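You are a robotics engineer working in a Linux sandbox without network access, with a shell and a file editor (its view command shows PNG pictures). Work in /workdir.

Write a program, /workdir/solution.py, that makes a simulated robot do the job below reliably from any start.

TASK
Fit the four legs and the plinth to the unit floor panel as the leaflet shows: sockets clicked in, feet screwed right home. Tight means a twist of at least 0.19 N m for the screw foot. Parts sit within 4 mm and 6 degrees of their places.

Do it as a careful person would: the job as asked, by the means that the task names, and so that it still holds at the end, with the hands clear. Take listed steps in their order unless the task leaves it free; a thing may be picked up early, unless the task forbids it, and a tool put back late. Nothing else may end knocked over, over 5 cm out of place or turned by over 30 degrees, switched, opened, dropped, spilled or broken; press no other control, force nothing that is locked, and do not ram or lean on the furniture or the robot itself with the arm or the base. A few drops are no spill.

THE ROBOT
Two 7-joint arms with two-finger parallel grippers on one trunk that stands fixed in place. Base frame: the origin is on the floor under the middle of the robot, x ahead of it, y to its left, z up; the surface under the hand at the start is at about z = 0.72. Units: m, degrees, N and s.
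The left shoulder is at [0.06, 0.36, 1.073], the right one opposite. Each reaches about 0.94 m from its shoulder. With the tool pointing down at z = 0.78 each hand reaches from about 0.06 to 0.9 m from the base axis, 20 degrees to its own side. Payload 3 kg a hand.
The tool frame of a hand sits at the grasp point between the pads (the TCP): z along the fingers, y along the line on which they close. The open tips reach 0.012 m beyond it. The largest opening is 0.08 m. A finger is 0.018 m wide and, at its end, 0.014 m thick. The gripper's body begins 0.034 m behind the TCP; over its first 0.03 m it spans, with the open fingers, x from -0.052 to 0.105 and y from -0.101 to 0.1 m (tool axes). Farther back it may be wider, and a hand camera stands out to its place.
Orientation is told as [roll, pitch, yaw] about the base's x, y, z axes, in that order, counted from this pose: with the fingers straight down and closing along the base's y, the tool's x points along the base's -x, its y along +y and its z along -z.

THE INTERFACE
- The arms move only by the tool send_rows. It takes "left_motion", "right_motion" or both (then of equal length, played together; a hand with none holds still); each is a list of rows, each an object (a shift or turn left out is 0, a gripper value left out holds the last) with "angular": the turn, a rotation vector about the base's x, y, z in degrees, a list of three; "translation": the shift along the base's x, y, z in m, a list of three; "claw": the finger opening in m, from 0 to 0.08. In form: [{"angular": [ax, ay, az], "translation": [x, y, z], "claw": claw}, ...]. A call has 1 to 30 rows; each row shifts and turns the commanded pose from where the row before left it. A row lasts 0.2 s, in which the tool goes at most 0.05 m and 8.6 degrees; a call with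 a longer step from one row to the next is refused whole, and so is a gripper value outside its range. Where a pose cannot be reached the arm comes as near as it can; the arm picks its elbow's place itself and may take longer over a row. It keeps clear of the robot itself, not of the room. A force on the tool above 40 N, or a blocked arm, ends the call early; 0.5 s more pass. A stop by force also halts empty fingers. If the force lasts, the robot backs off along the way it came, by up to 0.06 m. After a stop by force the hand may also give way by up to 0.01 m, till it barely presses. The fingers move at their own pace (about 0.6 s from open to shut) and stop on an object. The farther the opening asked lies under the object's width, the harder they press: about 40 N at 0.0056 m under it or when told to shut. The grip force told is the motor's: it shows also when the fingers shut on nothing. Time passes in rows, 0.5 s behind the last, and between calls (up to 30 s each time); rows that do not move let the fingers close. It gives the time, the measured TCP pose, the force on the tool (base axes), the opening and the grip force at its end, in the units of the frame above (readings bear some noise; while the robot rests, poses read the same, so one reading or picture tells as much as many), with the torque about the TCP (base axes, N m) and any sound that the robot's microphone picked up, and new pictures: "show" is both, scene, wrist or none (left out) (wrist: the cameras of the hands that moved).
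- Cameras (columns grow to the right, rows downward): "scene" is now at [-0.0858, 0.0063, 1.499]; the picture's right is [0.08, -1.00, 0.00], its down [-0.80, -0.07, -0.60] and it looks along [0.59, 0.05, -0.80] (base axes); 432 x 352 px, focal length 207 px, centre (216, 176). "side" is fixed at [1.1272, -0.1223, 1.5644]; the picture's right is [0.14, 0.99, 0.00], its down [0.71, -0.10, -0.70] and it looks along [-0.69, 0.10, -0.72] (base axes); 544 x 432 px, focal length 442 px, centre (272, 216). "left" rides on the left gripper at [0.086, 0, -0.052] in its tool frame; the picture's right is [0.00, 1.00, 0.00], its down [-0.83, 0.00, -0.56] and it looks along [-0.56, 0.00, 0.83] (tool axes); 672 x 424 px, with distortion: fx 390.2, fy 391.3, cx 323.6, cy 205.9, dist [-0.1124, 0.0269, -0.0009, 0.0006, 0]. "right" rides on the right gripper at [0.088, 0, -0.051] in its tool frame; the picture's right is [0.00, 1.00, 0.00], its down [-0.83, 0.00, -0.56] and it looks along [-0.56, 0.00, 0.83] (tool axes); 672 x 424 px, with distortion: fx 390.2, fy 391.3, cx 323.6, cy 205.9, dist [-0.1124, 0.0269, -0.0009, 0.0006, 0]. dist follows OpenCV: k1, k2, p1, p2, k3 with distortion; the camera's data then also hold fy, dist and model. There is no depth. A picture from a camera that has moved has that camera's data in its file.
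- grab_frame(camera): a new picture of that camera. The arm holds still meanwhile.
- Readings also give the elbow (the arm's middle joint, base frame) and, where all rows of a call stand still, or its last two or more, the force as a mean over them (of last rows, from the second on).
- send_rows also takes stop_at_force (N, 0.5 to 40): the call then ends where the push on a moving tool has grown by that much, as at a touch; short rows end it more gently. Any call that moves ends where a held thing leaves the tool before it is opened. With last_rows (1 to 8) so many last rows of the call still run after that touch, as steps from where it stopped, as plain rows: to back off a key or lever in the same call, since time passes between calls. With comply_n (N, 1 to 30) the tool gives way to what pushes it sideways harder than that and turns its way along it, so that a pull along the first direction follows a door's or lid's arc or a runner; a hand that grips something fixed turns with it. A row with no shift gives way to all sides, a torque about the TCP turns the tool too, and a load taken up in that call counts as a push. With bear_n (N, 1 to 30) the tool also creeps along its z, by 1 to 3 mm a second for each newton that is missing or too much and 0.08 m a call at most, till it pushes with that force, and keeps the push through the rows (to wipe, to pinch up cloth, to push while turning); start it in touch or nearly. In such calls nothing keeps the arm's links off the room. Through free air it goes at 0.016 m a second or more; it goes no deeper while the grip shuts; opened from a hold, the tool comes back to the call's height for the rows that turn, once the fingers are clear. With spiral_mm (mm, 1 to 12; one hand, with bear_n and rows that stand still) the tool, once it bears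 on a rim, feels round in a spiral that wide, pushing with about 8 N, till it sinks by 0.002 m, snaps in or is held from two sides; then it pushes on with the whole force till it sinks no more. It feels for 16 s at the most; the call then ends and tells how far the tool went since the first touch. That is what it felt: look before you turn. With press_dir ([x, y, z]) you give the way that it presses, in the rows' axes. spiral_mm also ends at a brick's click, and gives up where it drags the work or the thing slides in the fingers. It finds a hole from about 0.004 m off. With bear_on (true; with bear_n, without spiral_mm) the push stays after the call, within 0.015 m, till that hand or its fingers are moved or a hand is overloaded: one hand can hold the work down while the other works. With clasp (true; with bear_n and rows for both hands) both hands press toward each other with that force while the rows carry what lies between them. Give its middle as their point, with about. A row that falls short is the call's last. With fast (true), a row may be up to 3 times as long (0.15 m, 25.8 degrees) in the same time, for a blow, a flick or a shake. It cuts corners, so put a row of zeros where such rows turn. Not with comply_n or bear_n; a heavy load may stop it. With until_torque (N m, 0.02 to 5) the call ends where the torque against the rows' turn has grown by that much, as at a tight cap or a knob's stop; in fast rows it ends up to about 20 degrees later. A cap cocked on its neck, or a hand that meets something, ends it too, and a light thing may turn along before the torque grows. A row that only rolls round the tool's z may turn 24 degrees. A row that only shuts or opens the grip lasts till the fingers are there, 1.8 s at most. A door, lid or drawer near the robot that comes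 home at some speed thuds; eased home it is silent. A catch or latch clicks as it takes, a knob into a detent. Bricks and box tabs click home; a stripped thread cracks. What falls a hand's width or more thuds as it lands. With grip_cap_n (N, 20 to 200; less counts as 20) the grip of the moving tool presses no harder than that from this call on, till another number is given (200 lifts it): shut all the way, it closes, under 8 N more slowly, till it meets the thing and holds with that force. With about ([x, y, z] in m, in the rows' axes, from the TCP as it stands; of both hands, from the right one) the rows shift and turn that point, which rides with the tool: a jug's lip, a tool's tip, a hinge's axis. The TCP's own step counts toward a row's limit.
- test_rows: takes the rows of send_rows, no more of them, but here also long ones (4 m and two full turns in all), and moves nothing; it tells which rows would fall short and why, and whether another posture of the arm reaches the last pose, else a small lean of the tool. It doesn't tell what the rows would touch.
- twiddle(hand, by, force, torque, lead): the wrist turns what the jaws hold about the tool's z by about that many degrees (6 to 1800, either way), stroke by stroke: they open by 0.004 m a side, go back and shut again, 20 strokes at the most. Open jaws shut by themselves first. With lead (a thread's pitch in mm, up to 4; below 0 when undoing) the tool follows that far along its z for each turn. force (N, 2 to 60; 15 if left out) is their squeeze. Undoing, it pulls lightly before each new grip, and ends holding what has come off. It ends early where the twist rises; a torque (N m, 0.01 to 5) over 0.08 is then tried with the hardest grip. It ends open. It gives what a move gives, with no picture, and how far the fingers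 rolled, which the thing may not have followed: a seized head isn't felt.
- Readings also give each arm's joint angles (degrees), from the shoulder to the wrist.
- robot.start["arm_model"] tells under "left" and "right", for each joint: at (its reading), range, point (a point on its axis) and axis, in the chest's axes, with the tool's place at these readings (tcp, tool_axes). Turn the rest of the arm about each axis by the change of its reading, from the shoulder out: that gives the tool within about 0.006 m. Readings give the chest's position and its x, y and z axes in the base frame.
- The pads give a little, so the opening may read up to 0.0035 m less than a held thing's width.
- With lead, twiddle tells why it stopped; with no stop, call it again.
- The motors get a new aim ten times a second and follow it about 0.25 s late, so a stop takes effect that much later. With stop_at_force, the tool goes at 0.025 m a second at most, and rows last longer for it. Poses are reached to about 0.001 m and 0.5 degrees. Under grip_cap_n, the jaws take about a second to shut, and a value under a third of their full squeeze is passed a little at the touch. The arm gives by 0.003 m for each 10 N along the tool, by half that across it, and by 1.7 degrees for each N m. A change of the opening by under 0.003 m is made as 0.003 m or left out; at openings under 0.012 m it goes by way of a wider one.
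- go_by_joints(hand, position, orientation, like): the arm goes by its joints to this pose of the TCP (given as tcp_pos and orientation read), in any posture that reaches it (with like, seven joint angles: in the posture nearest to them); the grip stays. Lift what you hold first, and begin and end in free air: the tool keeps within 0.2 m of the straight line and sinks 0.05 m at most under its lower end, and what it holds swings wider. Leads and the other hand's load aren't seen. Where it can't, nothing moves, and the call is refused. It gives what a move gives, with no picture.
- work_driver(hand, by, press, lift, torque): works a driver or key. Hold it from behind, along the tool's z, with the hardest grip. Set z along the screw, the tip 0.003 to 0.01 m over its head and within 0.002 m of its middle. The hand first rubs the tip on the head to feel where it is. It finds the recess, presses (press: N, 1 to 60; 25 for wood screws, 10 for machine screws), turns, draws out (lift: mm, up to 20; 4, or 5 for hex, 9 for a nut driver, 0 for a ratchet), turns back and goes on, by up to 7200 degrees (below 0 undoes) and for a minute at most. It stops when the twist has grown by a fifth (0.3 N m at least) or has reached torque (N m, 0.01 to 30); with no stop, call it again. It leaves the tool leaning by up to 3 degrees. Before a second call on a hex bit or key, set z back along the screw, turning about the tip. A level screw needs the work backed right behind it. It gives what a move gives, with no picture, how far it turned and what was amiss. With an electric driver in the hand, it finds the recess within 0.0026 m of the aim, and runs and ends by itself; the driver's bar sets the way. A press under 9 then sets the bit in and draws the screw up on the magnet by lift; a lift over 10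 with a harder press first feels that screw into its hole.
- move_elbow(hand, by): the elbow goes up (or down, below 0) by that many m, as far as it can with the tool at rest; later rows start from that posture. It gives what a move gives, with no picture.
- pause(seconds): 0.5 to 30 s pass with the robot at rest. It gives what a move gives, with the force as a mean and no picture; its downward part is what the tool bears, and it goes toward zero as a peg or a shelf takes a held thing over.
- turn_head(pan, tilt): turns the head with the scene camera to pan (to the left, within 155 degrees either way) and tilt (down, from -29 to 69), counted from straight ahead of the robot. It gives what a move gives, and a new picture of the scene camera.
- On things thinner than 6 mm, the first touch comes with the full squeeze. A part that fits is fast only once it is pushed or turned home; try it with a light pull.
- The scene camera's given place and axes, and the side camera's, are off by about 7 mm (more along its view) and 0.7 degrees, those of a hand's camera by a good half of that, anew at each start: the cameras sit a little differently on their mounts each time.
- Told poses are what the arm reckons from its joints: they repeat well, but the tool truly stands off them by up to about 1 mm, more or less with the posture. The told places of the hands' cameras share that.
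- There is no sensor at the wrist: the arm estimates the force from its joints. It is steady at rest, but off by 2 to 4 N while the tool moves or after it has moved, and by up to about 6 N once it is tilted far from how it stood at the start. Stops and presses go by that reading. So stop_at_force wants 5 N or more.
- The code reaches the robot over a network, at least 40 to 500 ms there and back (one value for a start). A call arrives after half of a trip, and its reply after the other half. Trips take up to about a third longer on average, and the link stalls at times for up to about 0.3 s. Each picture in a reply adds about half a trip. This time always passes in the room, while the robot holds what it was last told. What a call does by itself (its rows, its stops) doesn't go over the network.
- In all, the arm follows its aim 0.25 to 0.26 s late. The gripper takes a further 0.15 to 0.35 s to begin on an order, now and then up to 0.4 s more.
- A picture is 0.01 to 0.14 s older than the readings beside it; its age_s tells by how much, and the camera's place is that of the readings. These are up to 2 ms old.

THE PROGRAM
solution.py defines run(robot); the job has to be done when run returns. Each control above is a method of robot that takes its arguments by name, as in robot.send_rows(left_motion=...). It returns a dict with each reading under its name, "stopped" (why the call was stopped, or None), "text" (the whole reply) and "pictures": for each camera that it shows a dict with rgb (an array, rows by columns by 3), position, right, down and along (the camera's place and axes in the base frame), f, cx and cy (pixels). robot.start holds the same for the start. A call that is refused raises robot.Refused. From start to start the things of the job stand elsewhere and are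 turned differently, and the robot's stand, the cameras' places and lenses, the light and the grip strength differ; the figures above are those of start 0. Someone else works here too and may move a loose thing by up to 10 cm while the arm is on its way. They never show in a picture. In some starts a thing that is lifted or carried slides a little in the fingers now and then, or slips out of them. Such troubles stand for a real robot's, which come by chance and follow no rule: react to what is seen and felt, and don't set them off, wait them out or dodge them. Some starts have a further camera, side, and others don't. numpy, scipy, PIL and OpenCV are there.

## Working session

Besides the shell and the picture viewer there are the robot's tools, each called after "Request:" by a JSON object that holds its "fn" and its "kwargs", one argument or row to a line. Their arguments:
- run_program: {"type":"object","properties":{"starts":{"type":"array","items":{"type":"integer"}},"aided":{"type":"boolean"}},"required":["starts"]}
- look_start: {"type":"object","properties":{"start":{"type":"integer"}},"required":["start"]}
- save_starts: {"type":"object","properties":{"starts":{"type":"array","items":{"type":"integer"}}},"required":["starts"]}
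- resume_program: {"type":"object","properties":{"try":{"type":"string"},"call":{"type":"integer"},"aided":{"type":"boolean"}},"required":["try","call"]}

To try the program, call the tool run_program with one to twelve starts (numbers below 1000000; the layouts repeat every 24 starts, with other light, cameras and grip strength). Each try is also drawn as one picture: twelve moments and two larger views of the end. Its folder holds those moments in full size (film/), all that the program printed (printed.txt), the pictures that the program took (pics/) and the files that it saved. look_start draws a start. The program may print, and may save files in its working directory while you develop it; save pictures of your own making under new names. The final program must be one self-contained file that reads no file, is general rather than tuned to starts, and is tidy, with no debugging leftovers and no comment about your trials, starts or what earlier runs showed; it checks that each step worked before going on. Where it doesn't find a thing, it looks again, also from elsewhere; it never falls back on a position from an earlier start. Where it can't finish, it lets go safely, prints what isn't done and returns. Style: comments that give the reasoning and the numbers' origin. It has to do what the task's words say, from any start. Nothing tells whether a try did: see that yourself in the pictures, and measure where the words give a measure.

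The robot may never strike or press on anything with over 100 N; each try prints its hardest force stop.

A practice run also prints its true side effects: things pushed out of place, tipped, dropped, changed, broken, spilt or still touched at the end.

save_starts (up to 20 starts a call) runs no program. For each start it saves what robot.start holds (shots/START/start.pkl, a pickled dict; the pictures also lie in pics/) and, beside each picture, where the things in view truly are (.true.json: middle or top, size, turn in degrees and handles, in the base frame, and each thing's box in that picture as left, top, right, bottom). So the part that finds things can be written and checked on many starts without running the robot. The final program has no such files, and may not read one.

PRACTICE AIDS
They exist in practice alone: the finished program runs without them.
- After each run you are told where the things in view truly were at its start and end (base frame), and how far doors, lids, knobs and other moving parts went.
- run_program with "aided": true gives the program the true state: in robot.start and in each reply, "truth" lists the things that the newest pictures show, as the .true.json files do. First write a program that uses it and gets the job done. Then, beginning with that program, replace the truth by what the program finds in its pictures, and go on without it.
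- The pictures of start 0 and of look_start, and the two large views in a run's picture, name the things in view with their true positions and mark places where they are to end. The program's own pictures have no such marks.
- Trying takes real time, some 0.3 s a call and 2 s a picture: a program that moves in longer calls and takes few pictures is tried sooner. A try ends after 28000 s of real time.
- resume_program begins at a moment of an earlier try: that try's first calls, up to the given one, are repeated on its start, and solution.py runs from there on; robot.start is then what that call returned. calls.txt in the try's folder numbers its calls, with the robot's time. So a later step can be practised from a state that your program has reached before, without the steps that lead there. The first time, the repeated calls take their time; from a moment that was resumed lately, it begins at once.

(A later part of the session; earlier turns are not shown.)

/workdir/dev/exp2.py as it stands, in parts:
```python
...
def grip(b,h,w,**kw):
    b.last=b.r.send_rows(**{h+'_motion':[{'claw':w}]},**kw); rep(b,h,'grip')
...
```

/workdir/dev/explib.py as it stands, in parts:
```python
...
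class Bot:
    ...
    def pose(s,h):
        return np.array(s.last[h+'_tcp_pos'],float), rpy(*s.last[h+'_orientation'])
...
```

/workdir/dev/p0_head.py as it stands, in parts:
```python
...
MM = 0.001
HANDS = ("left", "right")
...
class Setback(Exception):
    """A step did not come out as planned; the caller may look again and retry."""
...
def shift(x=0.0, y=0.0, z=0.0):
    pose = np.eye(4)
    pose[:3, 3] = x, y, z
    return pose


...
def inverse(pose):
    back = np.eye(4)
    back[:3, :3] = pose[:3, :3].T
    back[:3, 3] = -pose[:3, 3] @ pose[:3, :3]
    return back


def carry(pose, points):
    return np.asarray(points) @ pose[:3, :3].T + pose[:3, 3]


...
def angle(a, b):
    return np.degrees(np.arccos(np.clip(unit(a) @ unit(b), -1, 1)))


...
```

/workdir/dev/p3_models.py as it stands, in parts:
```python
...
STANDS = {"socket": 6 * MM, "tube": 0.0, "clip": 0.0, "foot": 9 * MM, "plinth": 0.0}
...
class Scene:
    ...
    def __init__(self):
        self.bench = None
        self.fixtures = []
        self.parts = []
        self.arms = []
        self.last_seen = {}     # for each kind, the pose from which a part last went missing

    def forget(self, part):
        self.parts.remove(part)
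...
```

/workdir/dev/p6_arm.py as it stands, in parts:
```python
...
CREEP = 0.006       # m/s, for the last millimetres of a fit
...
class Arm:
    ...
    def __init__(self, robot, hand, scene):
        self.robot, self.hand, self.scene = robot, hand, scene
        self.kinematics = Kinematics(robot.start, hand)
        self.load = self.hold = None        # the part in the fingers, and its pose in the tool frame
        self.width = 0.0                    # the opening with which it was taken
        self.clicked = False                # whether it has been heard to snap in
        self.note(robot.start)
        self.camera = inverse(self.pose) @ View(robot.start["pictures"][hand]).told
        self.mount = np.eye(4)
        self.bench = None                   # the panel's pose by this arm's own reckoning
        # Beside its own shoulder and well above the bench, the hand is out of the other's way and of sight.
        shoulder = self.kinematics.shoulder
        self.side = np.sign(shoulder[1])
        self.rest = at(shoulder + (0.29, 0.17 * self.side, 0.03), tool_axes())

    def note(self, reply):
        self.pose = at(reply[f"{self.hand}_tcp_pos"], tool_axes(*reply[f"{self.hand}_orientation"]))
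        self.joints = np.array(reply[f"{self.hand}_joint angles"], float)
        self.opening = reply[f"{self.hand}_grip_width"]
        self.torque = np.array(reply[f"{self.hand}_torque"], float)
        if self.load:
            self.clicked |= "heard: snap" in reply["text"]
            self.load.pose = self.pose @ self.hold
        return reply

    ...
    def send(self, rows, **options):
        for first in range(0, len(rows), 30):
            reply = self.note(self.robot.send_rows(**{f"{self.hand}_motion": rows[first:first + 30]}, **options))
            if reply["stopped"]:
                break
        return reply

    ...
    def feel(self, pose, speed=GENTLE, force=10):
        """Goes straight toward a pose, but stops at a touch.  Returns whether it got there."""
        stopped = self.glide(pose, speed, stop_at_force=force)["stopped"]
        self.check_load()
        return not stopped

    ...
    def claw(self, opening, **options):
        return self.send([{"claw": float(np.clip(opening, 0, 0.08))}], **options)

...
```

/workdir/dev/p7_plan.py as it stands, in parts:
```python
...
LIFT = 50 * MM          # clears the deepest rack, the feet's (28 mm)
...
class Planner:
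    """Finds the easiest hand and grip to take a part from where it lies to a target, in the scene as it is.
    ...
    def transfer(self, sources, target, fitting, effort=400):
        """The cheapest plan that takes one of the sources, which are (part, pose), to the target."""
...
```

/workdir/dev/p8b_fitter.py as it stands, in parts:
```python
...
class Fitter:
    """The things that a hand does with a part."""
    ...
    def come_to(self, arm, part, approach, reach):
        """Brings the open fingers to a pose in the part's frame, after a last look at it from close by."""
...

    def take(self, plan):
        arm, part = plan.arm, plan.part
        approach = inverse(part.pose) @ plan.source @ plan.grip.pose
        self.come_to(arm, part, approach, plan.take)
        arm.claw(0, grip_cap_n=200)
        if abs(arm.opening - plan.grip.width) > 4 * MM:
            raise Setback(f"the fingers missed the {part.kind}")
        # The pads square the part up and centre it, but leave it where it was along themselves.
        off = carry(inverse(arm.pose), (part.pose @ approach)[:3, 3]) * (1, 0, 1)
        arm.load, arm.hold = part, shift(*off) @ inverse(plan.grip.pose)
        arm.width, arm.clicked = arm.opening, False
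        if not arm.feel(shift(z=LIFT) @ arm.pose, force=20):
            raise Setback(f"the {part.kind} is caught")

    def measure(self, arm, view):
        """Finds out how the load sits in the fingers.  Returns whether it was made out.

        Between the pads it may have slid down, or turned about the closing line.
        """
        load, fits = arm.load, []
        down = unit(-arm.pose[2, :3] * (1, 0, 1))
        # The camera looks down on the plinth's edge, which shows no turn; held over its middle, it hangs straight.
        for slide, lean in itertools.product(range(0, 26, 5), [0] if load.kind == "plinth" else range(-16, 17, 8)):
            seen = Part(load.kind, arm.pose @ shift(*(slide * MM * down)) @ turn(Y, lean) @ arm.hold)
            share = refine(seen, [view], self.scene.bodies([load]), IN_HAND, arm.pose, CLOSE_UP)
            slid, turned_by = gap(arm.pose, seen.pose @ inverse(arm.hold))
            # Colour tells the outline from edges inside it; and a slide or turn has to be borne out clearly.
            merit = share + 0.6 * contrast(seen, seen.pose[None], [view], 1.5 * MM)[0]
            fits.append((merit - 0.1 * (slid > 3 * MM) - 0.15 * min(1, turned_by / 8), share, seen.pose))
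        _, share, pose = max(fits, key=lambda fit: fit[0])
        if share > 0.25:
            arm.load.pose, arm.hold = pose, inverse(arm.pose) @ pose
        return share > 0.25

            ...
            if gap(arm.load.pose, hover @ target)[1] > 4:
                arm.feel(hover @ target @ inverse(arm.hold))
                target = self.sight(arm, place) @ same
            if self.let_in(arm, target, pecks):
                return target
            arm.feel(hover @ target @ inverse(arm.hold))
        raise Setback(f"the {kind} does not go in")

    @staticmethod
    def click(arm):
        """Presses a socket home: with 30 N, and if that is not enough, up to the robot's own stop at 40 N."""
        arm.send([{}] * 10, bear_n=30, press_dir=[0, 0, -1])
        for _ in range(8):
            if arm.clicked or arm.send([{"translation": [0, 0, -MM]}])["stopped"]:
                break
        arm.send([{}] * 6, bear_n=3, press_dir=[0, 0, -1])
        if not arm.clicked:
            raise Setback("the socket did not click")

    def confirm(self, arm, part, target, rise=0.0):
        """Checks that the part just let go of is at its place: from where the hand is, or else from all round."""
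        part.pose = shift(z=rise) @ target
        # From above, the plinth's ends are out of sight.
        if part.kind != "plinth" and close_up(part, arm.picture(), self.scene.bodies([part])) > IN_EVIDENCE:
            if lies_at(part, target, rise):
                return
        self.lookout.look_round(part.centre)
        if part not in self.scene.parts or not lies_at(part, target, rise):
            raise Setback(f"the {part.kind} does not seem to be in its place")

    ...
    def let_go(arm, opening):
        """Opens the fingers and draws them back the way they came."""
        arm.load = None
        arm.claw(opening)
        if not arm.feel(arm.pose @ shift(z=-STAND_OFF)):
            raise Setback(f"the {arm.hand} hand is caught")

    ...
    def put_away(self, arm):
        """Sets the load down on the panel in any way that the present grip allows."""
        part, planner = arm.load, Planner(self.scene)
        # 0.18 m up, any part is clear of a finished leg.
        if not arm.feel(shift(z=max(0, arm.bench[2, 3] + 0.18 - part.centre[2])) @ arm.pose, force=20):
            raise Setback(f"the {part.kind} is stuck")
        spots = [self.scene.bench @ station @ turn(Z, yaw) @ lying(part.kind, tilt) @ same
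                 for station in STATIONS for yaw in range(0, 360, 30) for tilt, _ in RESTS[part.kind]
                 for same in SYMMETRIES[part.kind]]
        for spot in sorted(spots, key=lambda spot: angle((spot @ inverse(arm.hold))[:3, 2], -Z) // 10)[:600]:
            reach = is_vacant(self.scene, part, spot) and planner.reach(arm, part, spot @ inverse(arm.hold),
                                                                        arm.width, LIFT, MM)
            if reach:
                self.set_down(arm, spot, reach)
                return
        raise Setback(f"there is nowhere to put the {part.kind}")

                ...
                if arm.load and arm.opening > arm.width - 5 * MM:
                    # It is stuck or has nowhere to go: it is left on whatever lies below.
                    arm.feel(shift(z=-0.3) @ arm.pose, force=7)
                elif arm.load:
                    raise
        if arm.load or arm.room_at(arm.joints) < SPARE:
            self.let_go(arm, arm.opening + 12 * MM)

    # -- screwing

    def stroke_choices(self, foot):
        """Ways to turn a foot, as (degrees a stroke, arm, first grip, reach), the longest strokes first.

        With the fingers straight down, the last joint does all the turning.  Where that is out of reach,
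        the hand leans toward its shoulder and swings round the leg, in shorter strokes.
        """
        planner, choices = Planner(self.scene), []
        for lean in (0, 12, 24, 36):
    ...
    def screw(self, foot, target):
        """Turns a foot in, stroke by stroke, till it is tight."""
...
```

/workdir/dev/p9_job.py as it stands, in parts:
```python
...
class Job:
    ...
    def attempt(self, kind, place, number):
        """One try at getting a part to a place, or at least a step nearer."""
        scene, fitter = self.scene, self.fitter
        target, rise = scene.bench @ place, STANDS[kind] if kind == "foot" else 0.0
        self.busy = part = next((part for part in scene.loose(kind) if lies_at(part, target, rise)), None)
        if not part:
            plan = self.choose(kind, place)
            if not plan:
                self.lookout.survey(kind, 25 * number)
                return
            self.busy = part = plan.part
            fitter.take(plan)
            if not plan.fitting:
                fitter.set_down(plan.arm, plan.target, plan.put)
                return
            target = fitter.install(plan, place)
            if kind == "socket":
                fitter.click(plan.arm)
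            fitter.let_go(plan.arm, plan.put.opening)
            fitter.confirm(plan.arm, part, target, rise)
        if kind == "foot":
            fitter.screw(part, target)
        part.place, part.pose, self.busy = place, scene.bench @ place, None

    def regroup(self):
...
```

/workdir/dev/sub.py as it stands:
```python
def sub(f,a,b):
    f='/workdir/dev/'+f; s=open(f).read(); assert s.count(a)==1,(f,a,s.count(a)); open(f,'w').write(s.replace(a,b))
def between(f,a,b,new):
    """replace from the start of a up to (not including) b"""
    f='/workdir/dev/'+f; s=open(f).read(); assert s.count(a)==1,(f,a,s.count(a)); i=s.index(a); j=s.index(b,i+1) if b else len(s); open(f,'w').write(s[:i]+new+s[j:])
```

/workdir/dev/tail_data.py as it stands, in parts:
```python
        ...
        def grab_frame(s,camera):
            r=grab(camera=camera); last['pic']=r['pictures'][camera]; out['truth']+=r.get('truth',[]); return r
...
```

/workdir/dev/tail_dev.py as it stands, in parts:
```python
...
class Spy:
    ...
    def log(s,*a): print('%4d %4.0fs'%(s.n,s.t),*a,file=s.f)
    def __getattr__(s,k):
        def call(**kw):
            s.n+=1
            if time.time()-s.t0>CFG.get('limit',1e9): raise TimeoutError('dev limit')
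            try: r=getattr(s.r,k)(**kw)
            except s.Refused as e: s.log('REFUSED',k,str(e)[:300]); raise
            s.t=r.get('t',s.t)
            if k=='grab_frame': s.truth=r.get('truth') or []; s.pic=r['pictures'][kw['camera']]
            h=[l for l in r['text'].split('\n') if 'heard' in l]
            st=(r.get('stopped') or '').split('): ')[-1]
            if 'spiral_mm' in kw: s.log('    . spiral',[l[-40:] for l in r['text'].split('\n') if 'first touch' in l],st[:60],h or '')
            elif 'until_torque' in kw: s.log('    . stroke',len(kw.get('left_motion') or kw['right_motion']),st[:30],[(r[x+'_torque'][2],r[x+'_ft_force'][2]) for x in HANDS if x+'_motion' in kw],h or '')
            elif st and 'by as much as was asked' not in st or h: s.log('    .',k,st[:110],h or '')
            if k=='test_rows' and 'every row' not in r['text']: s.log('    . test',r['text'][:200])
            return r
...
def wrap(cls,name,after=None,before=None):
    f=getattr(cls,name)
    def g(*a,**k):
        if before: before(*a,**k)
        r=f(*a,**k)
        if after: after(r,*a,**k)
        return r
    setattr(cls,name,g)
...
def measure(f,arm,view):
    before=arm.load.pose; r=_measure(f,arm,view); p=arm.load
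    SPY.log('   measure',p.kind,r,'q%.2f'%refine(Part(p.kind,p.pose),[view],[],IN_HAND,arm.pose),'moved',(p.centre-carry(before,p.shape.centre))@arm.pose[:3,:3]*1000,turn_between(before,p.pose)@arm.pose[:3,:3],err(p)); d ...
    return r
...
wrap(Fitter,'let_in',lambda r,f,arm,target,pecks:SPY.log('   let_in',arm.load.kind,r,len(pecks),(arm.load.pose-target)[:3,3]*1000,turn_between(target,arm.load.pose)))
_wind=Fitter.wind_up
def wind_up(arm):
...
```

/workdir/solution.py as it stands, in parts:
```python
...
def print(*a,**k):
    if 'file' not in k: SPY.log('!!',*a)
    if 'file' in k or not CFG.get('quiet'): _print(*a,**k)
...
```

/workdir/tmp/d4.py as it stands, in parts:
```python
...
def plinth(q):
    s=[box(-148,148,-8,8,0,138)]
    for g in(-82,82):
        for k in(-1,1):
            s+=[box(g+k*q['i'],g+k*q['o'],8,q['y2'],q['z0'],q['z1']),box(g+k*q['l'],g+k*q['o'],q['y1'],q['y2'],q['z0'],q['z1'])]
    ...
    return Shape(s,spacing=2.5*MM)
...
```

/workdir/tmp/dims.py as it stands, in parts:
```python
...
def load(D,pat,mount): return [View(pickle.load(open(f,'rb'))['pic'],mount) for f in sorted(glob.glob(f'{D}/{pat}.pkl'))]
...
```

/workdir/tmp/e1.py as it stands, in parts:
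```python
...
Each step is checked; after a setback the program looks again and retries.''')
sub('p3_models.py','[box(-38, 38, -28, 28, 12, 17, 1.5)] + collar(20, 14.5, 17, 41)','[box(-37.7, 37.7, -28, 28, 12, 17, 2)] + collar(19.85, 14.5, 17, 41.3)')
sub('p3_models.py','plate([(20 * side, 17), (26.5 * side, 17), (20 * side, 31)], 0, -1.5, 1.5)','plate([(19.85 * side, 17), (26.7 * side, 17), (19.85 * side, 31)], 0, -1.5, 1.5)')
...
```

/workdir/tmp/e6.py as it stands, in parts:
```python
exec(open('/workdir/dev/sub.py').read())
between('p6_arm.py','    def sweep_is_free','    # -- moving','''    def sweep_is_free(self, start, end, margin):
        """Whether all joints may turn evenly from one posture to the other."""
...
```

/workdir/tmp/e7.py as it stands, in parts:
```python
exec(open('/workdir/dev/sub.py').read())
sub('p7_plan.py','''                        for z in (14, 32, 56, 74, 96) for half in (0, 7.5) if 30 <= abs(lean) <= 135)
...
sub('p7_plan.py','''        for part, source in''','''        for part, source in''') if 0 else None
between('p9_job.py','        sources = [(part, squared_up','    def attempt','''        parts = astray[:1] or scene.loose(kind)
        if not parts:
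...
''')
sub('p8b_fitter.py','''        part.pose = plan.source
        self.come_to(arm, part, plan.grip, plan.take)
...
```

```bash
cd /workdir; cat dev/tail_x.py | head -60; ls runs/022_start55/film; grep -h -A0 'snap' runs/02[12]*/log.txt | wc -l; grep -H -B3 'passed its limit' runs/0{18,19,20,21,22}*/log.txt | grep -v 'start29\|start32\|019_start24\|019_start41' | cut -c6-200 | tail -40
```

```text
import pickle
np.set_printoptions(precision=0,suppress=True,linewidth=200)
def run(robot):
    sc=Scene(); arms=sc.arms=[Arm(robot,h,sc) for h in HANDS]; sc.fixtures=[Body(JIG,shift(0.623,0.037,0.753))]
    for a in arms: a.park()
    a=arms[0]; q0,q1=pickle.load(open('/workdir/tmp/q.pkl','rb')); K=a.kinematics
    def go(q,tag,pose=None):
        try: a.swing_to(K.tool_pose(q) if pose is None else pose,q); print(tag,'ok',q,a.joints-q)
        except robot.Refused as e: print(tag,'REF',q)
    V=np.array([[28.05,41,4.47,73.52,28.63,52.85,106],[30.46,38.29,0.27,67.95,29.33,60.85,109]])
    go(q0,'start'); go(V[0],'v0'); go(q0,'start'); go(V[1],'v1'); go(q0,'start')
    a.claw(0.037); go(V[0],'v0 closed'); go(q0,'start'); a.claw(0.08)
    for j in (103,106,109,112,115): go(np.r_[V[0][:6],j],j)
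    go(q0,'start')
    for j in (-190,-195,-200,-205): go(np.r_[q0[:6],j],j)
    go(np.r_[q0[:6],100],'far')
00_0s.png
01_46s.png
02_85s.png
03_205s.png
04_317s.png
05_436s.png
06_675s.png
07_883s.png
08_1105s.png
09_1382s.png
10_1624s.png
11_1949s.png
183



019_start33/log.txt-  99  186s    homed True [-0.6 -0.  -0.7] [-0.1  0.2  0.1]
019_start33/log.txt- 100  188s    lowered False [-0.1  0.6  4.7] [ 0.  -0.1 -0.1]
019_start33/log.txt- 100  188s    let_in socket True 1 [0.  0.6 8.7] [ 0.  -0.1 -0.1]
019_start33/log.txt: 101  190s     . send_rows the force on the tool passed its limit at 40 N (the readings are from after the stop); the commanded pose is n ['heard: snap']

020_start26/log.txt- 120  245s    lowered False [0.5 0.1 9.9] [-0.3  0.   0. ]
020_start26/log.txt- 121  255s     . spiral [' first touch: [0.0006, -0.0005, -0.0052]'] it sank and bears again, or is held from two sides; the comm 
020_start26/log.txt- 121  255s    let_in socket True 1 [ 0.6 -0.1  4.8] [ 0.5  0.6 -0.1]
020_start26/log.txt: 122  256s     . send_rows the force on the tool passed its limit at 40 N (the readings are from after the stop); the commanded pose is n ['heard: snap']



021_start51/log.txt- 141  271s    lowered False [ 0.8 -0.6 10.9] [-0.  -0.1 -0.1]
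021_start51/log.txt- 142  279s     . spiral ['e first touch: [0.0001, 0.0013, -0.0044]'] it sank and bears again, or is held from two sides; the comm 
021_start51/log.txt- 142  279s    let_in socket True 1 [0.2 0.2 5.6] [-1.1  0.3 -0.1]
021_start51/log.txt: 143  281s     . send_rows the force on the tool passed its limit at 40 N (the readings are from after the stop); the commanded pose is n ['heard: snap']

022_start55/log.txt-  80  144s    lowered False [ 0.6 -0.1  9.7] [-0.   0.4 -0.3]
022_start55/log.txt-  81  153s     . spiral [' first touch: [0.0008, -0.0016, -0.0042]'] it sank and bears again, or is held from two sides; the comm 
022_start55/log.txt-  81  153s    let_in socket True 1 [ 1.1 -1.3  5.3] [ 0.8  0.7 -0.1]
022_start55/log.txt:  85  158s     . send_rows the force on the tool passed its limit at 40 N (the readings are from after the stop); the commanded pose is n 
```

```bash
cd /workdir; cat > dev/exp5.py <<'E'
import numpy as np
def show(tag,r):
    print(tag,'t%.1f'%r['t'],np.round(np.array(r['left_tcp_pos'])*1000,1),r['left_orientation'],'F',r['left_ft_force'],'T',r['left_torque'],r['left_grip_width'],(r.get('stopped') or '')[:50],[l for l in r['text'].split('\n') if 'heard' in l])
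    return r
def run(robot):
    show('start',robot.start)
    S=lambda tag,rows,**k: show(tag,robot.send_rows(left_motion=rows,**k))
    S('bear30',[{}]*10,bear_n=30,press_dir=[0,0,-1])
    for i in range(3): S('1mm',[{'translation':[0,0,-.001]}])
    S('bear3',[{}]*6,bear_n=3,press_dir=[0,0,-1])
    robot.grab_frame(camera='left')
    for i in range(6): S('up',[{'translation':[0,0,.002]}]*2)
    robot.grab_frame(camera='left'); robot.grab_frame(camera='side')
E
cp solution.py tmp/sol_dev.py; cp dev/exp5.py solution.py
```

```text
(no output)
```

Request:
{"fn": "resume_program", "kwargs": {
  "try": "022_start55",
  "call": 81
}}

```text
start 55: the program ran to its end; ended at 167 s after 14 calls; force stops 1, the hardest at 40 N; side effects: legs socket3 is still touched; picture: runs/023_start55/film.png
truly, at the start (base frame, m): leg tube middle [0.433, -0.098, 0.791], turned -90.0 degrees; leg tube middle [0.508, -0.098, 0.791], turned -90.0 degrees; leg tube middle [0.376, -0.088, 0.791], turned 117.0 degrees; leg tube middle [0.79, -0.047, 0.734], turned 100.0 degrees; plinth clip middle [0.675, 0.575, 0.745], turned 136.0 degrees; plinth clip middle [0.679, 0.499, 0.745], turned -85.0 degrees; plinth board middle [0.538, -0.252, 0.804], turned -90.0 degrees; leg socket middle [0.39, 0.675, 0.745], turned 104.0 degrees; screw foot middle [0.408, -0.175, 0.762], turned -90.0 degrees; leg socket middle [0.428, 0.482, 0.757], turned -90.0 degrees; screw foot middle [0.49, -0.175, 0.762], turned -90.0 degrees; leg socket middle [0.538, 0.577, 0.757], turned -90.0 degrees; screw foot middle [0.582, -0.096, 0.76], turned 157.0 degrees; leg socket middle [0.538, 0.482, 0.757], turned -90.0 degrees; screw foot middle [0.654, -0.175, 0.762], turned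 -90.0 degrees; unit floor panel middle [0.523, 0.187, 0.744], turned -90.0 degrees
truly, at the end (base frame, m): leg tube middle [0.433, -0.098, 0.791], turned -90.0 degrees; leg tube middle [0.508, -0.098, 0.791], turned -90.0 degrees; leg tube middle [0.376, -0.088, 0.791], turned 117.0 degrees; leg tube middle [0.79, -0.047, 0.734], turned 100.0 degrees; plinth clip middle [0.675, 0.575, 0.745], turned 136.0 degrees; plinth clip middle [0.679, 0.499, 0.745], turned -85.0 degrees; plinth board middle [0.538, -0.252, 0.804], turned -90.0 degrees; leg socket middle [0.39, 0.675, 0.745], turned 104.0 degrees; screw foot middle [0.408, -0.175, 0.762], turned -90.0 degrees; leg socket middle [0.428, 0.482, 0.757], turned -90.0 degrees; screw foot middle [0.49, -0.175, 0.762], turned -90.0 degrees; leg socket middle [0.538, 0.577, 0.757], turned -90.0 degrees; screw foot middle [0.582, -0.096, 0.76], turned 157.0 degrees; leg socket middle [0.607, 0.03, 0.785], turned -90.0 degrees; screw foot middle [0.654, -0.175, 0.762], turned -90.0 degrees; unit floor panel middle [0.524, 0.185, 0.756], turned -90.0 degrees
truly, parts that move: vice handle turns from 0 (shut) to 5040 (open) degrees: 1440 at the start, 1440 to 1440 on the way, 1440 at the end
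start t153.3 [606.   29.2 781.7] [-0.6, -0.9, -90.1] F [0.3, 0.8, 1.3] T [-0.16, 0.51, 0.04] 0.04 stopped in row 8 (left hand): it sank and bears ag []
bear30 t155.9 [605.9  28.7 779.4] [-0.5, -1.0, -90.0] F [-11.8, 7.5, 29.5] T [-0.02, 0.29, 0.2] 0.04  []
1mm t156.7 [605.9  28.6 779.4] [-0.5, -1.0, -90.0] F [-12.9, 8.2, 31.8] T [0.01, 0.26, 0.21] 0.04  []
1mm t157.5 [605.9  28.6 779.3] [-0.5, -1.0, -90.0] F [-13.7, 8.8, 33.9] T [0.0, 0.33, 0.17] 0.04  []
1mm t158.5 [605.9  28.6 779.3] [-0.5, -1.1, -90.0] F [-4.2, 1.0, 6.0] T [-0.25, 0.77, -0.07] 0.04 stopped in row 1 (left hand): the force on the too []
bear3 t160.3 [606.   28.6 779.3] [-0.5, -1.1, -90.0] F [-3.3, 0.3, 2.3] T [-0.23, 0.03, 0.19] 0.04  []
up t161.4 [606.   28.7 779.4] [-0.5, -1.1, -90.0] F [-1.8, -1.3, -5.8] T [-0.27, 0.16, 0.17] 0.04  []
up t162.5 [606.3  29.4 782.2] [-0.6, -1.3, -90.0] F [-1.9, -1.5, -11.5] T [-0.17, 0.29, 0.09] 0.04  []
up t163.4 [607.1  29.4 787.4] [-0.6, -1.4, -89.8] F [-1.4, 1.1, -11.7] T [-0.33, -0.02, 0.19] 0.04  []
up t164.4 [606.9  28.9 792.3] [-0.5, -1.6, -89.9] F [-0.7, 0.4, -11.6] T [-0.39, 0.11, 0.19] 0.04  []
up t165.4 [606.7  29.1 795.6] [-0.4, -1.5, -89.9] F [-1.2, 0.8, -12.6] T [-0.31, -0.11, 0.2] 0.04  []
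up t166.4 [606.5  28.8 799.4] [-0.4, -1.6, -89.9] F [-0.6, -0.9, -12.1] T [-0.29, 0.12, 0.16] 0.04  []
```

```bash
cd /workdir; python3 - <<'E'
import glob,re,collections
c=collections.Counter()
for f in glob.glob('runs/0[12]*/log.txt'):
    last=None
    for l in open(f):
        if 'let_in socket True' in l: last=int(l.split()[0])
        if 'snap' in l and last: c[int(l.split()[0])-last]+=1; last=None
print(c)
E
cat > solution.py <<'E'
import numpy as np
def show(tag,r):
    print(tag,'t%.1f'%r['t'],np.round(np.array(r['left_tcp_pos'])*1000,1),r['left_orientation'],'F',r['left_ft_force'],'T',r['left_torque'],r['left_grip_width'],(r.get('stopped') or '')[:50],[l for l in r['text'].split('\n') if 'heard' in l])
    return r
def run(robot):
    show('start',robot.start)
    S=lambda tag,rows,**k: show(tag,robot.send_rows(left_motion=rows,**k))
    for i in range(3): S('bear30',[{}]*10,bear_n=30,comply_n=4,press_dir=[0,0,-1])
    S('bear3',[{}]*6,bear_n=3,press_dir=[0,0,-1])
E
```

```text
Counter({1: 239, 4: 4, 3: 3, 6: 2, 5: 1, 2: 1, 7: 1})
```

Request:
{"fn": "resume_program", "kwargs": {
  "try": "022_start55",
  "call": 81
}}

```text
start 55: the program ran to its end; ended at 163 s after 4 calls; force stops 0; side effects: legs socket3 is still touched; picture: runs/024_start55/film.png
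truly, at the start (base frame, m): leg tube middle [0.433, -0.098, 0.791], turned -90.0 degrees; leg tube middle [0.508, -0.098, 0.791], turned -90.0 degrees; leg tube middle [0.376, -0.088, 0.791], turned 117.0 degrees; leg tube middle [0.79, -0.047, 0.734], turned 100.0 degrees; plinth clip middle [0.675, 0.575, 0.745], turned 136.0 degrees; plinth clip middle [0.679, 0.499, 0.745], turned -85.0 degrees; plinth board middle [0.538, -0.252, 0.804], turned -90.0 degrees; leg socket middle [0.39, 0.675, 0.745], turned 104.0 degrees; screw foot middle [0.408, -0.175, 0.762], turned -90.0 degrees; leg socket middle [0.428, 0.482, 0.757], turned -90.0 degrees; screw foot middle [0.49, -0.175, 0.762], turned -90.0 degrees; leg socket middle [0.538, 0.577, 0.757], turned -90.0 degrees; screw foot middle [0.582, -0.096, 0.76], turned 157.0 degrees; leg socket middle [0.538, 0.482, 0.757], turned -90.0 degrees; screw foot middle [0.654, -0.175, 0.762], turned -90.0 degrees; unit floor panel middle [0.523, 0.187, 0.744], turned -90.0 degrees
truly, at the end (base frame, m): leg tube middle [0.433, -0.098, 0.791], turned -90.0 degrees; leg tube middle [0.508, -0.098, 0.791], turned -90.0 degrees; leg tube middle [0.376, -0.088, 0.791], turned 117.0 degrees; leg tube middle [0.79, -0.047, 0.734], turned 100.0 degrees; plinth clip middle [0.675, 0.575, 0.745], turned 136.0 degrees; plinth clip middle [0.679, 0.499, 0.745], turned -85.0 degrees; plinth board middle [0.538, -0.252, 0.804], turned -90.0 degrees; leg socket middle [0.39, 0.675, 0.745], turned 104.0 degrees; screw foot middle [0.408, -0.175, 0.762], turned -90.0 degrees; leg socket middle [0.428, 0.482, 0.757], turned -90.0 degrees; screw foot middle [0.49, -0.175, 0.762], turned -90.0 degrees; leg socket middle [0.538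, 0.577, 0.757], turned -90.0 degrees; screw foot middle [0.582, -0.096, 0.76], turned 157.0 degrees; leg socket middle [0.605, 0.031, 0.763], turned -90.0 degrees; screw foot middle [0.654, -0.175, 0.762], turned -90.0 degrees; unit legs board middle [0.528, 0.177, 0.742], turned -90.0 degrees
start t153.3 [606.   29.2 781.7] [-0.6, -0.9, -90.1] F [0.3, 0.8, 1.3] T [-0.16, 0.51, 0.04] 0.04 stopped in row 8 (left hand): it sank and bears ag []
bear30 t155.9 [605.7  29.5 778.1] [-0.3, -1.5, -90.0] F [-0.8, 1.2, 27.7] T [-0.33, 0.31, 0.06] 0.04  ['heard: snap']
bear30 t158.5 [605.8  29.8 777.4] [-0.3, -1.5, -90.0] F [-2.4, 1.6, 28.4] T [-0.33, -0.37, 0.19] 0.04  []
bear30 t161.1 [605.8  30.1 776.9] [-0.6, -1.4, -90.2] F [-3.0, 3.5, 29.5] T [-0.29, -0.05, 0.32] 0.04  []
bear3 t162.8 [604.9  30.5 777.1] [-0.7, -1.1, -90.3] F [6.4, -3.3, 4.9] T [-0.16, 0.3, 0.31] 0.04  []
```

```bash
cd /workdir; for s in 65 61; do sed -n '/FIT plinth/,$p' runs/022_start$s/log.txt | cut -c1-170; done; for f in runs/02[12]*/log.txt; do echo $(echo $f | cut -c6-16) $(sed -n '/FIT plinth/,$p' $f | grep -E 'come_to|measure|let_in' | sed -E 's/^ *[0-9]+ +[0-9]+s +//; s/plinth //; s/ +/ /g'| tr '\n' ' '); done | cut -c1-250
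```

```text
 526 1010s == FIT plinth 0 real 1268
 526 1010s   plan right direct from [  14.7 -438.4   50.5] tilt 0 tool 0/0 c0.1 w16
 529 1015s    come_to plinth q0.61 moved [ 1.   0.1 -2.9] [ 0.1 -0.6 -0. ] 
 532 1020s    homed True [ 0.2  0.1 -0. ] [-0.1 -0.1 -0.1]
 534 1024s    taken w15.9
 536 1026s    measure plinth True q0.64 moved [ 0.1  0.  -3.5] [ 0.1 -1.5  0.5] 
 536 1026s    sight [0.3 0.  0.2] hold [ -1.5  -0.2 110.4]
 539 1030s    homed True [0.1 0.3 0.6] [-0.3 -0.1  0.2]
 540 1032s    lowered False [-0.6  0.8 24.2] [-0.2 -0.4  0.3]
 541 1036s     . spiral [' first touch: [-0.003, -0.0012, -0.0049]'] it sank and bears again, or is held from two sides; the comm 
 542 1037s    let_in plinth False 1 [ 4.8  0.9 16.8] [ 0.8 -4.1  0.2]
 544 1039s    measure plinth True q0.67 moved [ 0.1 -0.  -0.7] [-0.1 -3.3  0.2] 
 544 1039s    sight [0.1 0.  0.1] hold [ -5.4  -0.1 109.6]
 547 1043s    homed True [-0.3 -0.2  0. ] [ 0.   0.2 -0.1]
 548 1045s    lowered False [ 0.3 -0.6 23.6] [-0.1  0.6 -0.1]
 549 1053s     . spiral ['e first touch: [0.0016, -0.002, -0.0164]'] it sank and bears again, or is held from two sides; the comm 
 549 1053s    let_in plinth True 1 [ 3.3 -0.6  0.9] [ 1.  -0.6 -0.1]
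 561 1071s    look_round missing {}
 562 1075s !! All parts are fitted.
 559 1049s == FIT plinth 0 real 1294
 559 1049s   plan right direct from [  15.  -438.6   50.3] tilt 0 tool 0/0 c0.0 w16
 562 1056s    come_to plinth q0.62 moved [ 0.5  0.2 -0.6] [ 0.1 -0.2 -0.1] 
 565 1061s    homed True [ 0.4 -0.1  0.3] [-0.   0.   0.1]
 567 1065s    taken w16.0
 569 1067s    measure plinth True q0.50 moved [ 0.   0.  -1.3] [ 0.7  0.5 -0.5] 
 569 1067s    sight [0.1 0.  0. ] hold [  1.   -0.8 113.1]
 572 1072s    homed True [-0.1  0.8  0.1] [0.4 0.1 0.2]
 573 1073s    lowered False [ 0.3  0.4 27. ] [0.4 0.4 0.3]
 574 1081s     . spiral [' first touch: [0.0052, -0.0032, -0.0085]'] it sank and bears again, or is held from two sides; the comm 
 575 1082s    let_in plinth False 1 [-4.6 -1.6 15.9] [ 0.8  5.  -0. ]
 577 1084s    measure plinth True q0.59 moved [-0.  -0.  -1.6] [-0.5 -0.2  0.5] 
 577 1084s    sight [-0. -0. -0.] hold [  0.8  -0.3 111.5]
 580 1088s    homed True [-0.1  0.4  1. ] [-0.   0.1 -0.1]
 581 1089s    lowered False [ 0.5 -0.1 28. ] [-0.   0.  -0.1]
 582 1095s     . spiral ['first touch: [-0.0002, -0.0021, -0.0199]'] it sank and bears again, or is held from two sides; the comm 
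 582 1095s    let_in plinth True 1 [-1.5 -2.7  1.8] [-0.2  1.   0.4]
 594 1112s    look_round missing {}
 595 1116s !! All parts are fitted.
021_start29 come_to q0.68 moved [ 0.9 0.1 -3. ] [-0.2 -1. 0. ] measure True q0.46 moved [-0. 0. -0.9] [0.3 0.8 0.3] let_in True 1 [-0.2 -1.2 -2.3] [-0. 0.2 -0. ]
021_start31 come_to q0.64 moved [ 0.4 0.6 -2. ] [ 0.3 -0.6 -0.4] measure True q0.67 moved [ 0.1 -0. -3.1] [-0.7 -1.2 0.7] let_in True 1 [1.9 0.9 1. ] [ 0. -0.7 -0.2]
021_start32 come_to q0.67 moved [ 0.4 0.1 -2.1] [ 0.2 -1.1 -0.3] measure True q0.86 moved [-0. 0. 0.1] [ 0. -0.1 0. ] let_in True 1 [ 0.1 0.1 -2.4] [-0. -0.1 0. ]
021_start37 come_to q0.63 moved [ 0.3 -0.3 -3. ] [-0.2 -1.2 0.1] measure True q0.84 moved [ 0. 0. -0.6] [ 0. -0.3 0. ] let_in True 1 [-0. -0.6 -1.8] [-0.3 -0. -0. ]
021_start38 come_to q0.65 moved [ 0.3 -0.2 -2.2] [ 0.1 -1.1 -0.4] measure True q0.89 moved [-0. 0. -0.8] [ 0.2 -0. 0.2] let_in True 1 [ 0.9 -0.1 -1.4] [-0.2 -0.2 0.1]
021_start48 come_to q0.80 moved [ 0.6 -0.2 -0.1] [ 0.1 0. -0. ] measure True q0.87 moved [ 0. -0. 2.4] [ 0. -0.3 -0. ] let_in True 1 [ 0.2 -0.4 -2.2] [-0. -0.1 0.1]
021_start49 come_to q0.70 moved [-0.1 -0. -2.5] [-0.1 2.3 0.3] measure True q0.78 moved [ 0. -0. -1.8] [-0.3 -0.3 0. ] let_in True 1 [-0.4 -0.4 -0.4] [0.1 0.2 0. ]
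021_start50 come_to q0.57 moved [ 0.4 -0.2 0.2] [0.1 0.3 0. ] measure True q0.69 moved [-0. -0. 0.2] [-0.3 -0.5 0.1] let_in True 1 [ 0.7 -0.8 0.1] [ 0. -0.4 0.1]
021_start51 come_to q0.67 moved [ 0.7 -0.1 -0.4] [0.1 0.2 0. ] measure True q0.81 moved [0. 0. 0.7] [0.4 0.1 0. ] let_in True 1 [ 0.6 -0.7 -1.1] [-0.2 -0.1 -0.3]
021_start52 come_to q0.66 moved [ 0.9 -0.4 -3. ] [-0.1 -1. 0.1] measure True q0.87 moved [-0. -0. -3.2] [-0.1 0.1 -0.1] let_in True 1 [-0.5 -0.2 0.2] [0.2 0.1 0.3]
021_start53 come_to q0.73 moved [ 1.5 -0.4 -3.3] [-0.1 -0.7 0.1] measure True q0.87 moved [-0. -0. -2.5] [ 0.1 0.4 -0.1] let_in True 1 [ 0.5 0.4 -0.5] [ 0.1 0. -0.1]
021_start54 come_to q0.68 moved [ 0.2 0.3 -2.1] [ 0.3 -1. -0.2] measure True q0.41 moved [0. 0. 0.3] [ 0.3 -0.2 -0.1] let_in True 1 [ 0.2 0.6 -2.7] [ 0.1 -0.2 0. ]
022_start55
022_start56 come_to q0.76 moved [0.4 0. 0.6] [0.1 0.3 0. ] measure True q0.60 moved [0. 0. 0.1] [ 0.2 1.1 -0.1] let_in True 1 [-0.5 -0.5 0.3] [-0.1 0.3 -0.1]
022_start57 come_to q0.71 moved [ 0.1 -0.2 -2.1] [ 0.2 -1.2 -0.1] measure True q0.91 moved [-0. 0. -0.5] [0.3 0. 0. ] let_in True 1 [ 0.4 -0.3 -1.3] [-0.2 -0.2 0. ]
022_start58 come_to q0.61 moved [ 0.5 -0.6 -2.4] [ 0.1 -1.2 -0.1] measure True q0.88 moved [-0. 0. -1.1] [ 0.3 0. -0. ] let_in True 1 [ 1. 0.2 -1.1] [-0. -0.1 -0.3]
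022_start59 come_to q0.80 moved [ 0.2 -0.2 -2.3] [0.3 1.5 0.1] measure True q0.94 moved [ 0. -0. -1.5] [-0.2 -0.3 -0.1] let_in True 1 [-0. -0.4 -0.4] [-0.1 0. -0.2]
022_start60 come_to q0.58 moved [ 0.1 0. -2. ] [ 0.1 -2.3 -0.3] measure True q0.71 moved [ 0. -0. -0.5] [-0.3 -0. 0. ] let_in True 1 [ 0.9 0.8 -1.3] [ 0.2 -0.2 0. ]
022_start61 come_to q0.62 moved [ 0.5 0.2 -0.6] [ 0.1 -0.2 -0.1] measure True q0.50 moved [ 0. 0. -1.3] [ 0.7 0.5 -0.5] let_in False 1 [-4.6 -1.6 15.9] [ 0.8 5. -0. ] measure True q0.59 moved [-0. -0. -1.6] [-0.5 -0.2 0.5] let_in True 1 [-1.5 -2.7 1.
022_start62 come_to q0.74 moved [-0. 0.3 -2.1] [ 0.2 -1.4 -0.3] measure True q0.72 moved [ 0. 0.1 -0.3] [ 1.1 2.1 -0.6] let_in True 1 [-0.3 -0.1 -1.4] [0.1 0.4 0.2]
022_start63 come_to q0.80 moved [ 0.4 -0.4 0.4] [ 0.1 -0. -0. ] measure True q0.81 moved [ 1.1 0.5 -0.8] [-0.2 -0.1 0. ] let_in True 1 [0.9 0.2 0.5] [ 0.3 -0.2 -0.1]
022_start64 come_to q0.70 moved [ 0.7 0.4 -2. ] [ 0.4 -1.2 -0.4] measure True q0.91 moved [ 0. 0. -1.8] [ 0.3 -0.6 0.2] let_in True 1 [ 0.8 0.1 -0.6] [-0. -0.1 -0. ]
022_start65 come_to q0.61 moved [ 1. 0.1 -2.9] [ 0.1 -0.6 -0. ] measure True q0.64 moved [ 0.1 0. -3.5] [ 0.1 -1.5 0.5] let_in False 1 [ 4.8 0.9 16.8] [ 0.8 -4.1 0.2] measure True q0.67 moved [ 0.1 -0. -0.7] [-0.1 -3.3 0.2] let_in True 1 [ 3.3 -0.6 0
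022_start66 come_to q0.69 moved [ 0.3 -0.4 -3.2] [-0.1 -0.4 -0.1] measure True q0.48 moved [0. 0. 0.] [ 0.1 0.2 -0.2] let_in True 1 [ 0.4 -0.3 -3.8] [-0.3 0.1 0. ]
```

```bash
cd /workdir; cat > tmp/ed1.py <<'E'
exec(open('/workdir/dev/sub.py').read())
sub('p3_models.py','''        self.last_seen = {}     # for each kind, the pose from which a part last went missing
''','''        self.last_seen = {}     # for each kind, the pose from which a part last went missing
        self.clicked = False    # whether the part in work has been heard to snap in
''')
sub('p6_arm.py','''        self.clicked = False                # whether it has been heard to snap in
''','')
sub('p6_arm.py','''        if self.load:
            self.clicked |= "heard: snap" in reply["text"]
            self.load.pose''','''        self.scene.clicked |= "heard: snap" in reply["text"]
        if self.load:
            self.load.pose''')
between('p8b_fitter.py','    def take(self, plan):','    def measure(self','''    def grasp(self, plan):
        """Shuts the fingers on the part.  Returns how far from the TCP the planned grip came to lie."""
        arm, part = plan.arm, plan.part
        approach = inverse(part.pose) @ plan.source @ plan.grip.pose
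        self.come_to(arm, part, approach, plan.take)
        arm.claw(0, grip_cap_n=200)
        if abs(arm.opening - plan.grip.width) > 4 * MM:
            raise Setback(f"the fingers missed the {part.kind}")
        # The pads square the part up and centre it, but leave it where it was along themselves.
        return carry(inverse(arm.pose), (part.pose @ approach)[:3, 3]) * (1, 0, 1)

    def take(self, plan):
        arm = plan.arm
        arm.hold = shift(*self.grasp(plan)) @ inverse(plan.grip.pose)
        arm.load, arm.width, self.scene.clicked = plan.part, arm.opening, False
        if not arm.feel(shift(z=LIFT) @ arm.pose, force=20):
            raise Setback(f"the {plan.part.kind} is caught")

''')
between('p8b_fitter.py','    @staticmethod\n    def click(arm):','    def confirm(self','')
sub('p8b_fitter.py','''        # 0.18 m up, any part is clear of a finished leg.
        if not arm.feel(shift(z=max(0, arm.bench[2, 3] + 0.18 - part.centre[2])) @ arm.pose, force=20):''',
'''        # 0.18 m up, any part is clear of a finished leg.  One that is stuck must not lift the panel (12 N).
        if not arm.feel(shift(z=max(0, arm.bench[2, 3] + 0.18 - part.centre[2])) @ arm.pose, force=7):''')
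sub('p8b_fitter.py','''    # -- screwing
''','''    # -- making fast

    def take_hold(self, part, target):
        """Grips a part that stands in its place, without lifting it.  Returns the arm and how wide it may open."""
        plan = Planner(self.scene).transfer([(part, part.pose)], target, True)
        if not plan:
            raise Setback(f"no hand can get at the {part.kind}")
        self.grasp(plan)
        return plan.arm, plan.take.opening

    def press_home(self, socket, target):
        """Presses a socket in till it clicks.  The hand gives way to the sides, as a side load wedges the pegs."""
        if not self.scene.clicked:
            arm, opening = self.take_hold(socket, target)
            press = functools.partial(arm.send, [{}] * 10, comply_n=4, press_dir=[0, 0, -1])
            # 30 N is the most that the robot bears on with; each mm of a further push adds 3.3 N, to 60 N in all.
            for further in (0, 3, 6, 9):
                press(bear_n=30)
                if further and not self.scene.clicked:
                    arm.send([{"translation": [0, 0, -further * MM]}])
                if self.scene.clicked:
                    break
            press(bear_n=3)
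            self.let_go(arm, opening)
            if not self.scene.clicked:
                raise Setback("the socket did not click")
            self.confirm(arm, socket, target)

    def centre(self, plinth, target):
        """Slides the plinth to the middle of the play, some 4 mm either way, that the swivelling clips leave it."""
        along = target[:3, 0]
        for _ in range(3):
            off = (plinth.centre - carry(target, plinth.shape.centre)) @ along
            if abs(off) < 1.5 * MM:
                return
            arm, opening = self.take_hold(plinth, target)
            arm.feel(shift(*(-off * along)) @ arm.pose, CREEP)
            self.let_go(arm, opening)
            self.confirm(arm, plinth, target)
''')
sub('p9_job.py','''scene.bench @ place, STANDS[kind] if kind == "foot" else 0.0''','''scene.bench @ place, STANDS[kind]''')
sub('p9_job.py','''            if kind == "socket":
                fitter.click(plan.arm)
''','')
sub('p9_job.py','''        if kind == "foot":
            fitter.screw(part, target)
        part.place, part.pose, self.busy = place, scene.bench @ place, None
''','''        make_fast = {"socket": fitter.press_home, "foot": fitter.screw, "plinth": fitter.centre}.get(kind)
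        if make_fast:
            make_fast(part, target)
        part.place, part.pose = place, scene.bench @ place
        self.busy, scene.clicked = None, False
''')
sub('tail_dev.py','''_wind=Fitter.wind_up''','''wrap(Fitter,'take_hold',lambda r,f,part,target:SPY.log('   hold',part.kind,r[0].hand,'tool %.0f'%angle(r[0].pose[:3,2],-Z),(part.centre-carry(target,part.shape.centre))*1000))
wrap(Fitter,'confirm',lambda r,f,arm,part,target,rise=0:SPY.log('   confirmed',part.kind,(part.centre-carry(target,part.shape.centre))*1000))
_wind=Fitter.wind_up''')
sub('tail_dev.py','''            elif 'until_torque' in kw''','''            elif 'bear_n' in kw: s.log('    . bear',kw['bear_n'],[(np.array(r[x+'_tcp_pos'])*1000,r[x+'_orientation'],r[x+'_ft_force']) for x in HANDS if x+'_motion' in kw],st[:50],h or '')
            elif 'until_torque' in kw''')
E
python3 tmp/ed1.py; cat dev/sub.py; dev/build.sh dev/tail_dev.py; sed -n '/def take(self/,/def measure/p;/def install/,/def let_go/p' solution.py | head -60
```

```text
def sub(f,a,b):
    f='/workdir/dev/'+f; s=open(f).read(); assert s.count(a)==1,(f,a,s.count(a)); open(f,'w').write(s.replace(a,b))
def between(f,a,b,new):
    """replace from the start of a up to (not including) b"""
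    f='/workdir/dev/'+f; s=open(f).read(); assert s.count(a)==1,(f,a,s.count(a)); i=s.index(a); j=s.index(b,i+1) if b else len(s); open(f,'w').write(s[:i]+new+s[j:])
2056 solution.py
    def take(self, plan):
        arm = plan.arm
        arm.hold = shift(*self.grasp(plan)) @ inverse(plan.grip.pose)
        arm.load, arm.width, self.scene.clicked = plan.part, arm.opening, False
        if not arm.feel(shift(z=LIFT) @ arm.pose, force=20):
            raise Setback(f"the {plan.part.kind} is caught")

    def measure(self, arm, view):
    def install(self, plan, place):
        """Carries the load to its place and puts it in.  Returns where the place was seen to be."""
        arm, kind = plan.arm, plan.part.kind
        same = inverse(self.scene.bench @ place) @ plan.target      # which of the part's like turns was chosen
        hover = shift(z=HOVER[kind])
        arm.travel(hover @ plan.target @ plan.grip.pose, plan.put.above)
        for pecks in (PECKS[:1], PECKS[:1], PECKS[:7], PECKS[7:]):
            target = self.sight(arm, place) @ same
            for tool in (pose @ inverse(arm.hold) for pose in (hover @ target, target)):
                joints = arm.posture(tool, arm.joints)
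                if joints is None or arm.clearance(tool, joints, arm.opening, self.scene.bodies([arm.load])) < 0:
                    raise Setback(f"the {kind} sits askew in the hand")
            if gap(arm.load.pose, hover @ target)[1] > 4:
                arm.feel(hover @ target @ inverse(arm.hold))
                target = self.sight(arm, place) @ same
            if self.let_in(arm, target, pecks):
                return target
            arm.feel(hover @ target @ inverse(arm.hold))
        raise Setback(f"the {kind} does not go in")

    def confirm(self, arm, part, target, rise=0.0):
        """Checks that the part just let go of is at its place: from where the hand is, or else from all round."""
        part.pose = shift(z=rise) @ target
        # From above, the plinth's ends are out of sight.
        if part.kind != "plinth" and close_up(part, arm.picture(), self.scene.bodies([part])) > IN_EVIDENCE:
            if lies_at(part, target, rise):
                return
        self.lookout.look_round(part.centre)
        if part not in self.scene.parts or not lies_at(part, target, rise):
            raise Setback(f"the {part.kind} does not seem to be in its place")

    # -- letting go

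    @staticmethod
    def let_go(arm, opening):
```

```bash
cd /workdir; echo '{"views":1,"limit":5400,"quiet":1,"stop":"tube"}' > dev/cfg.json
```

```text
(no output)
```

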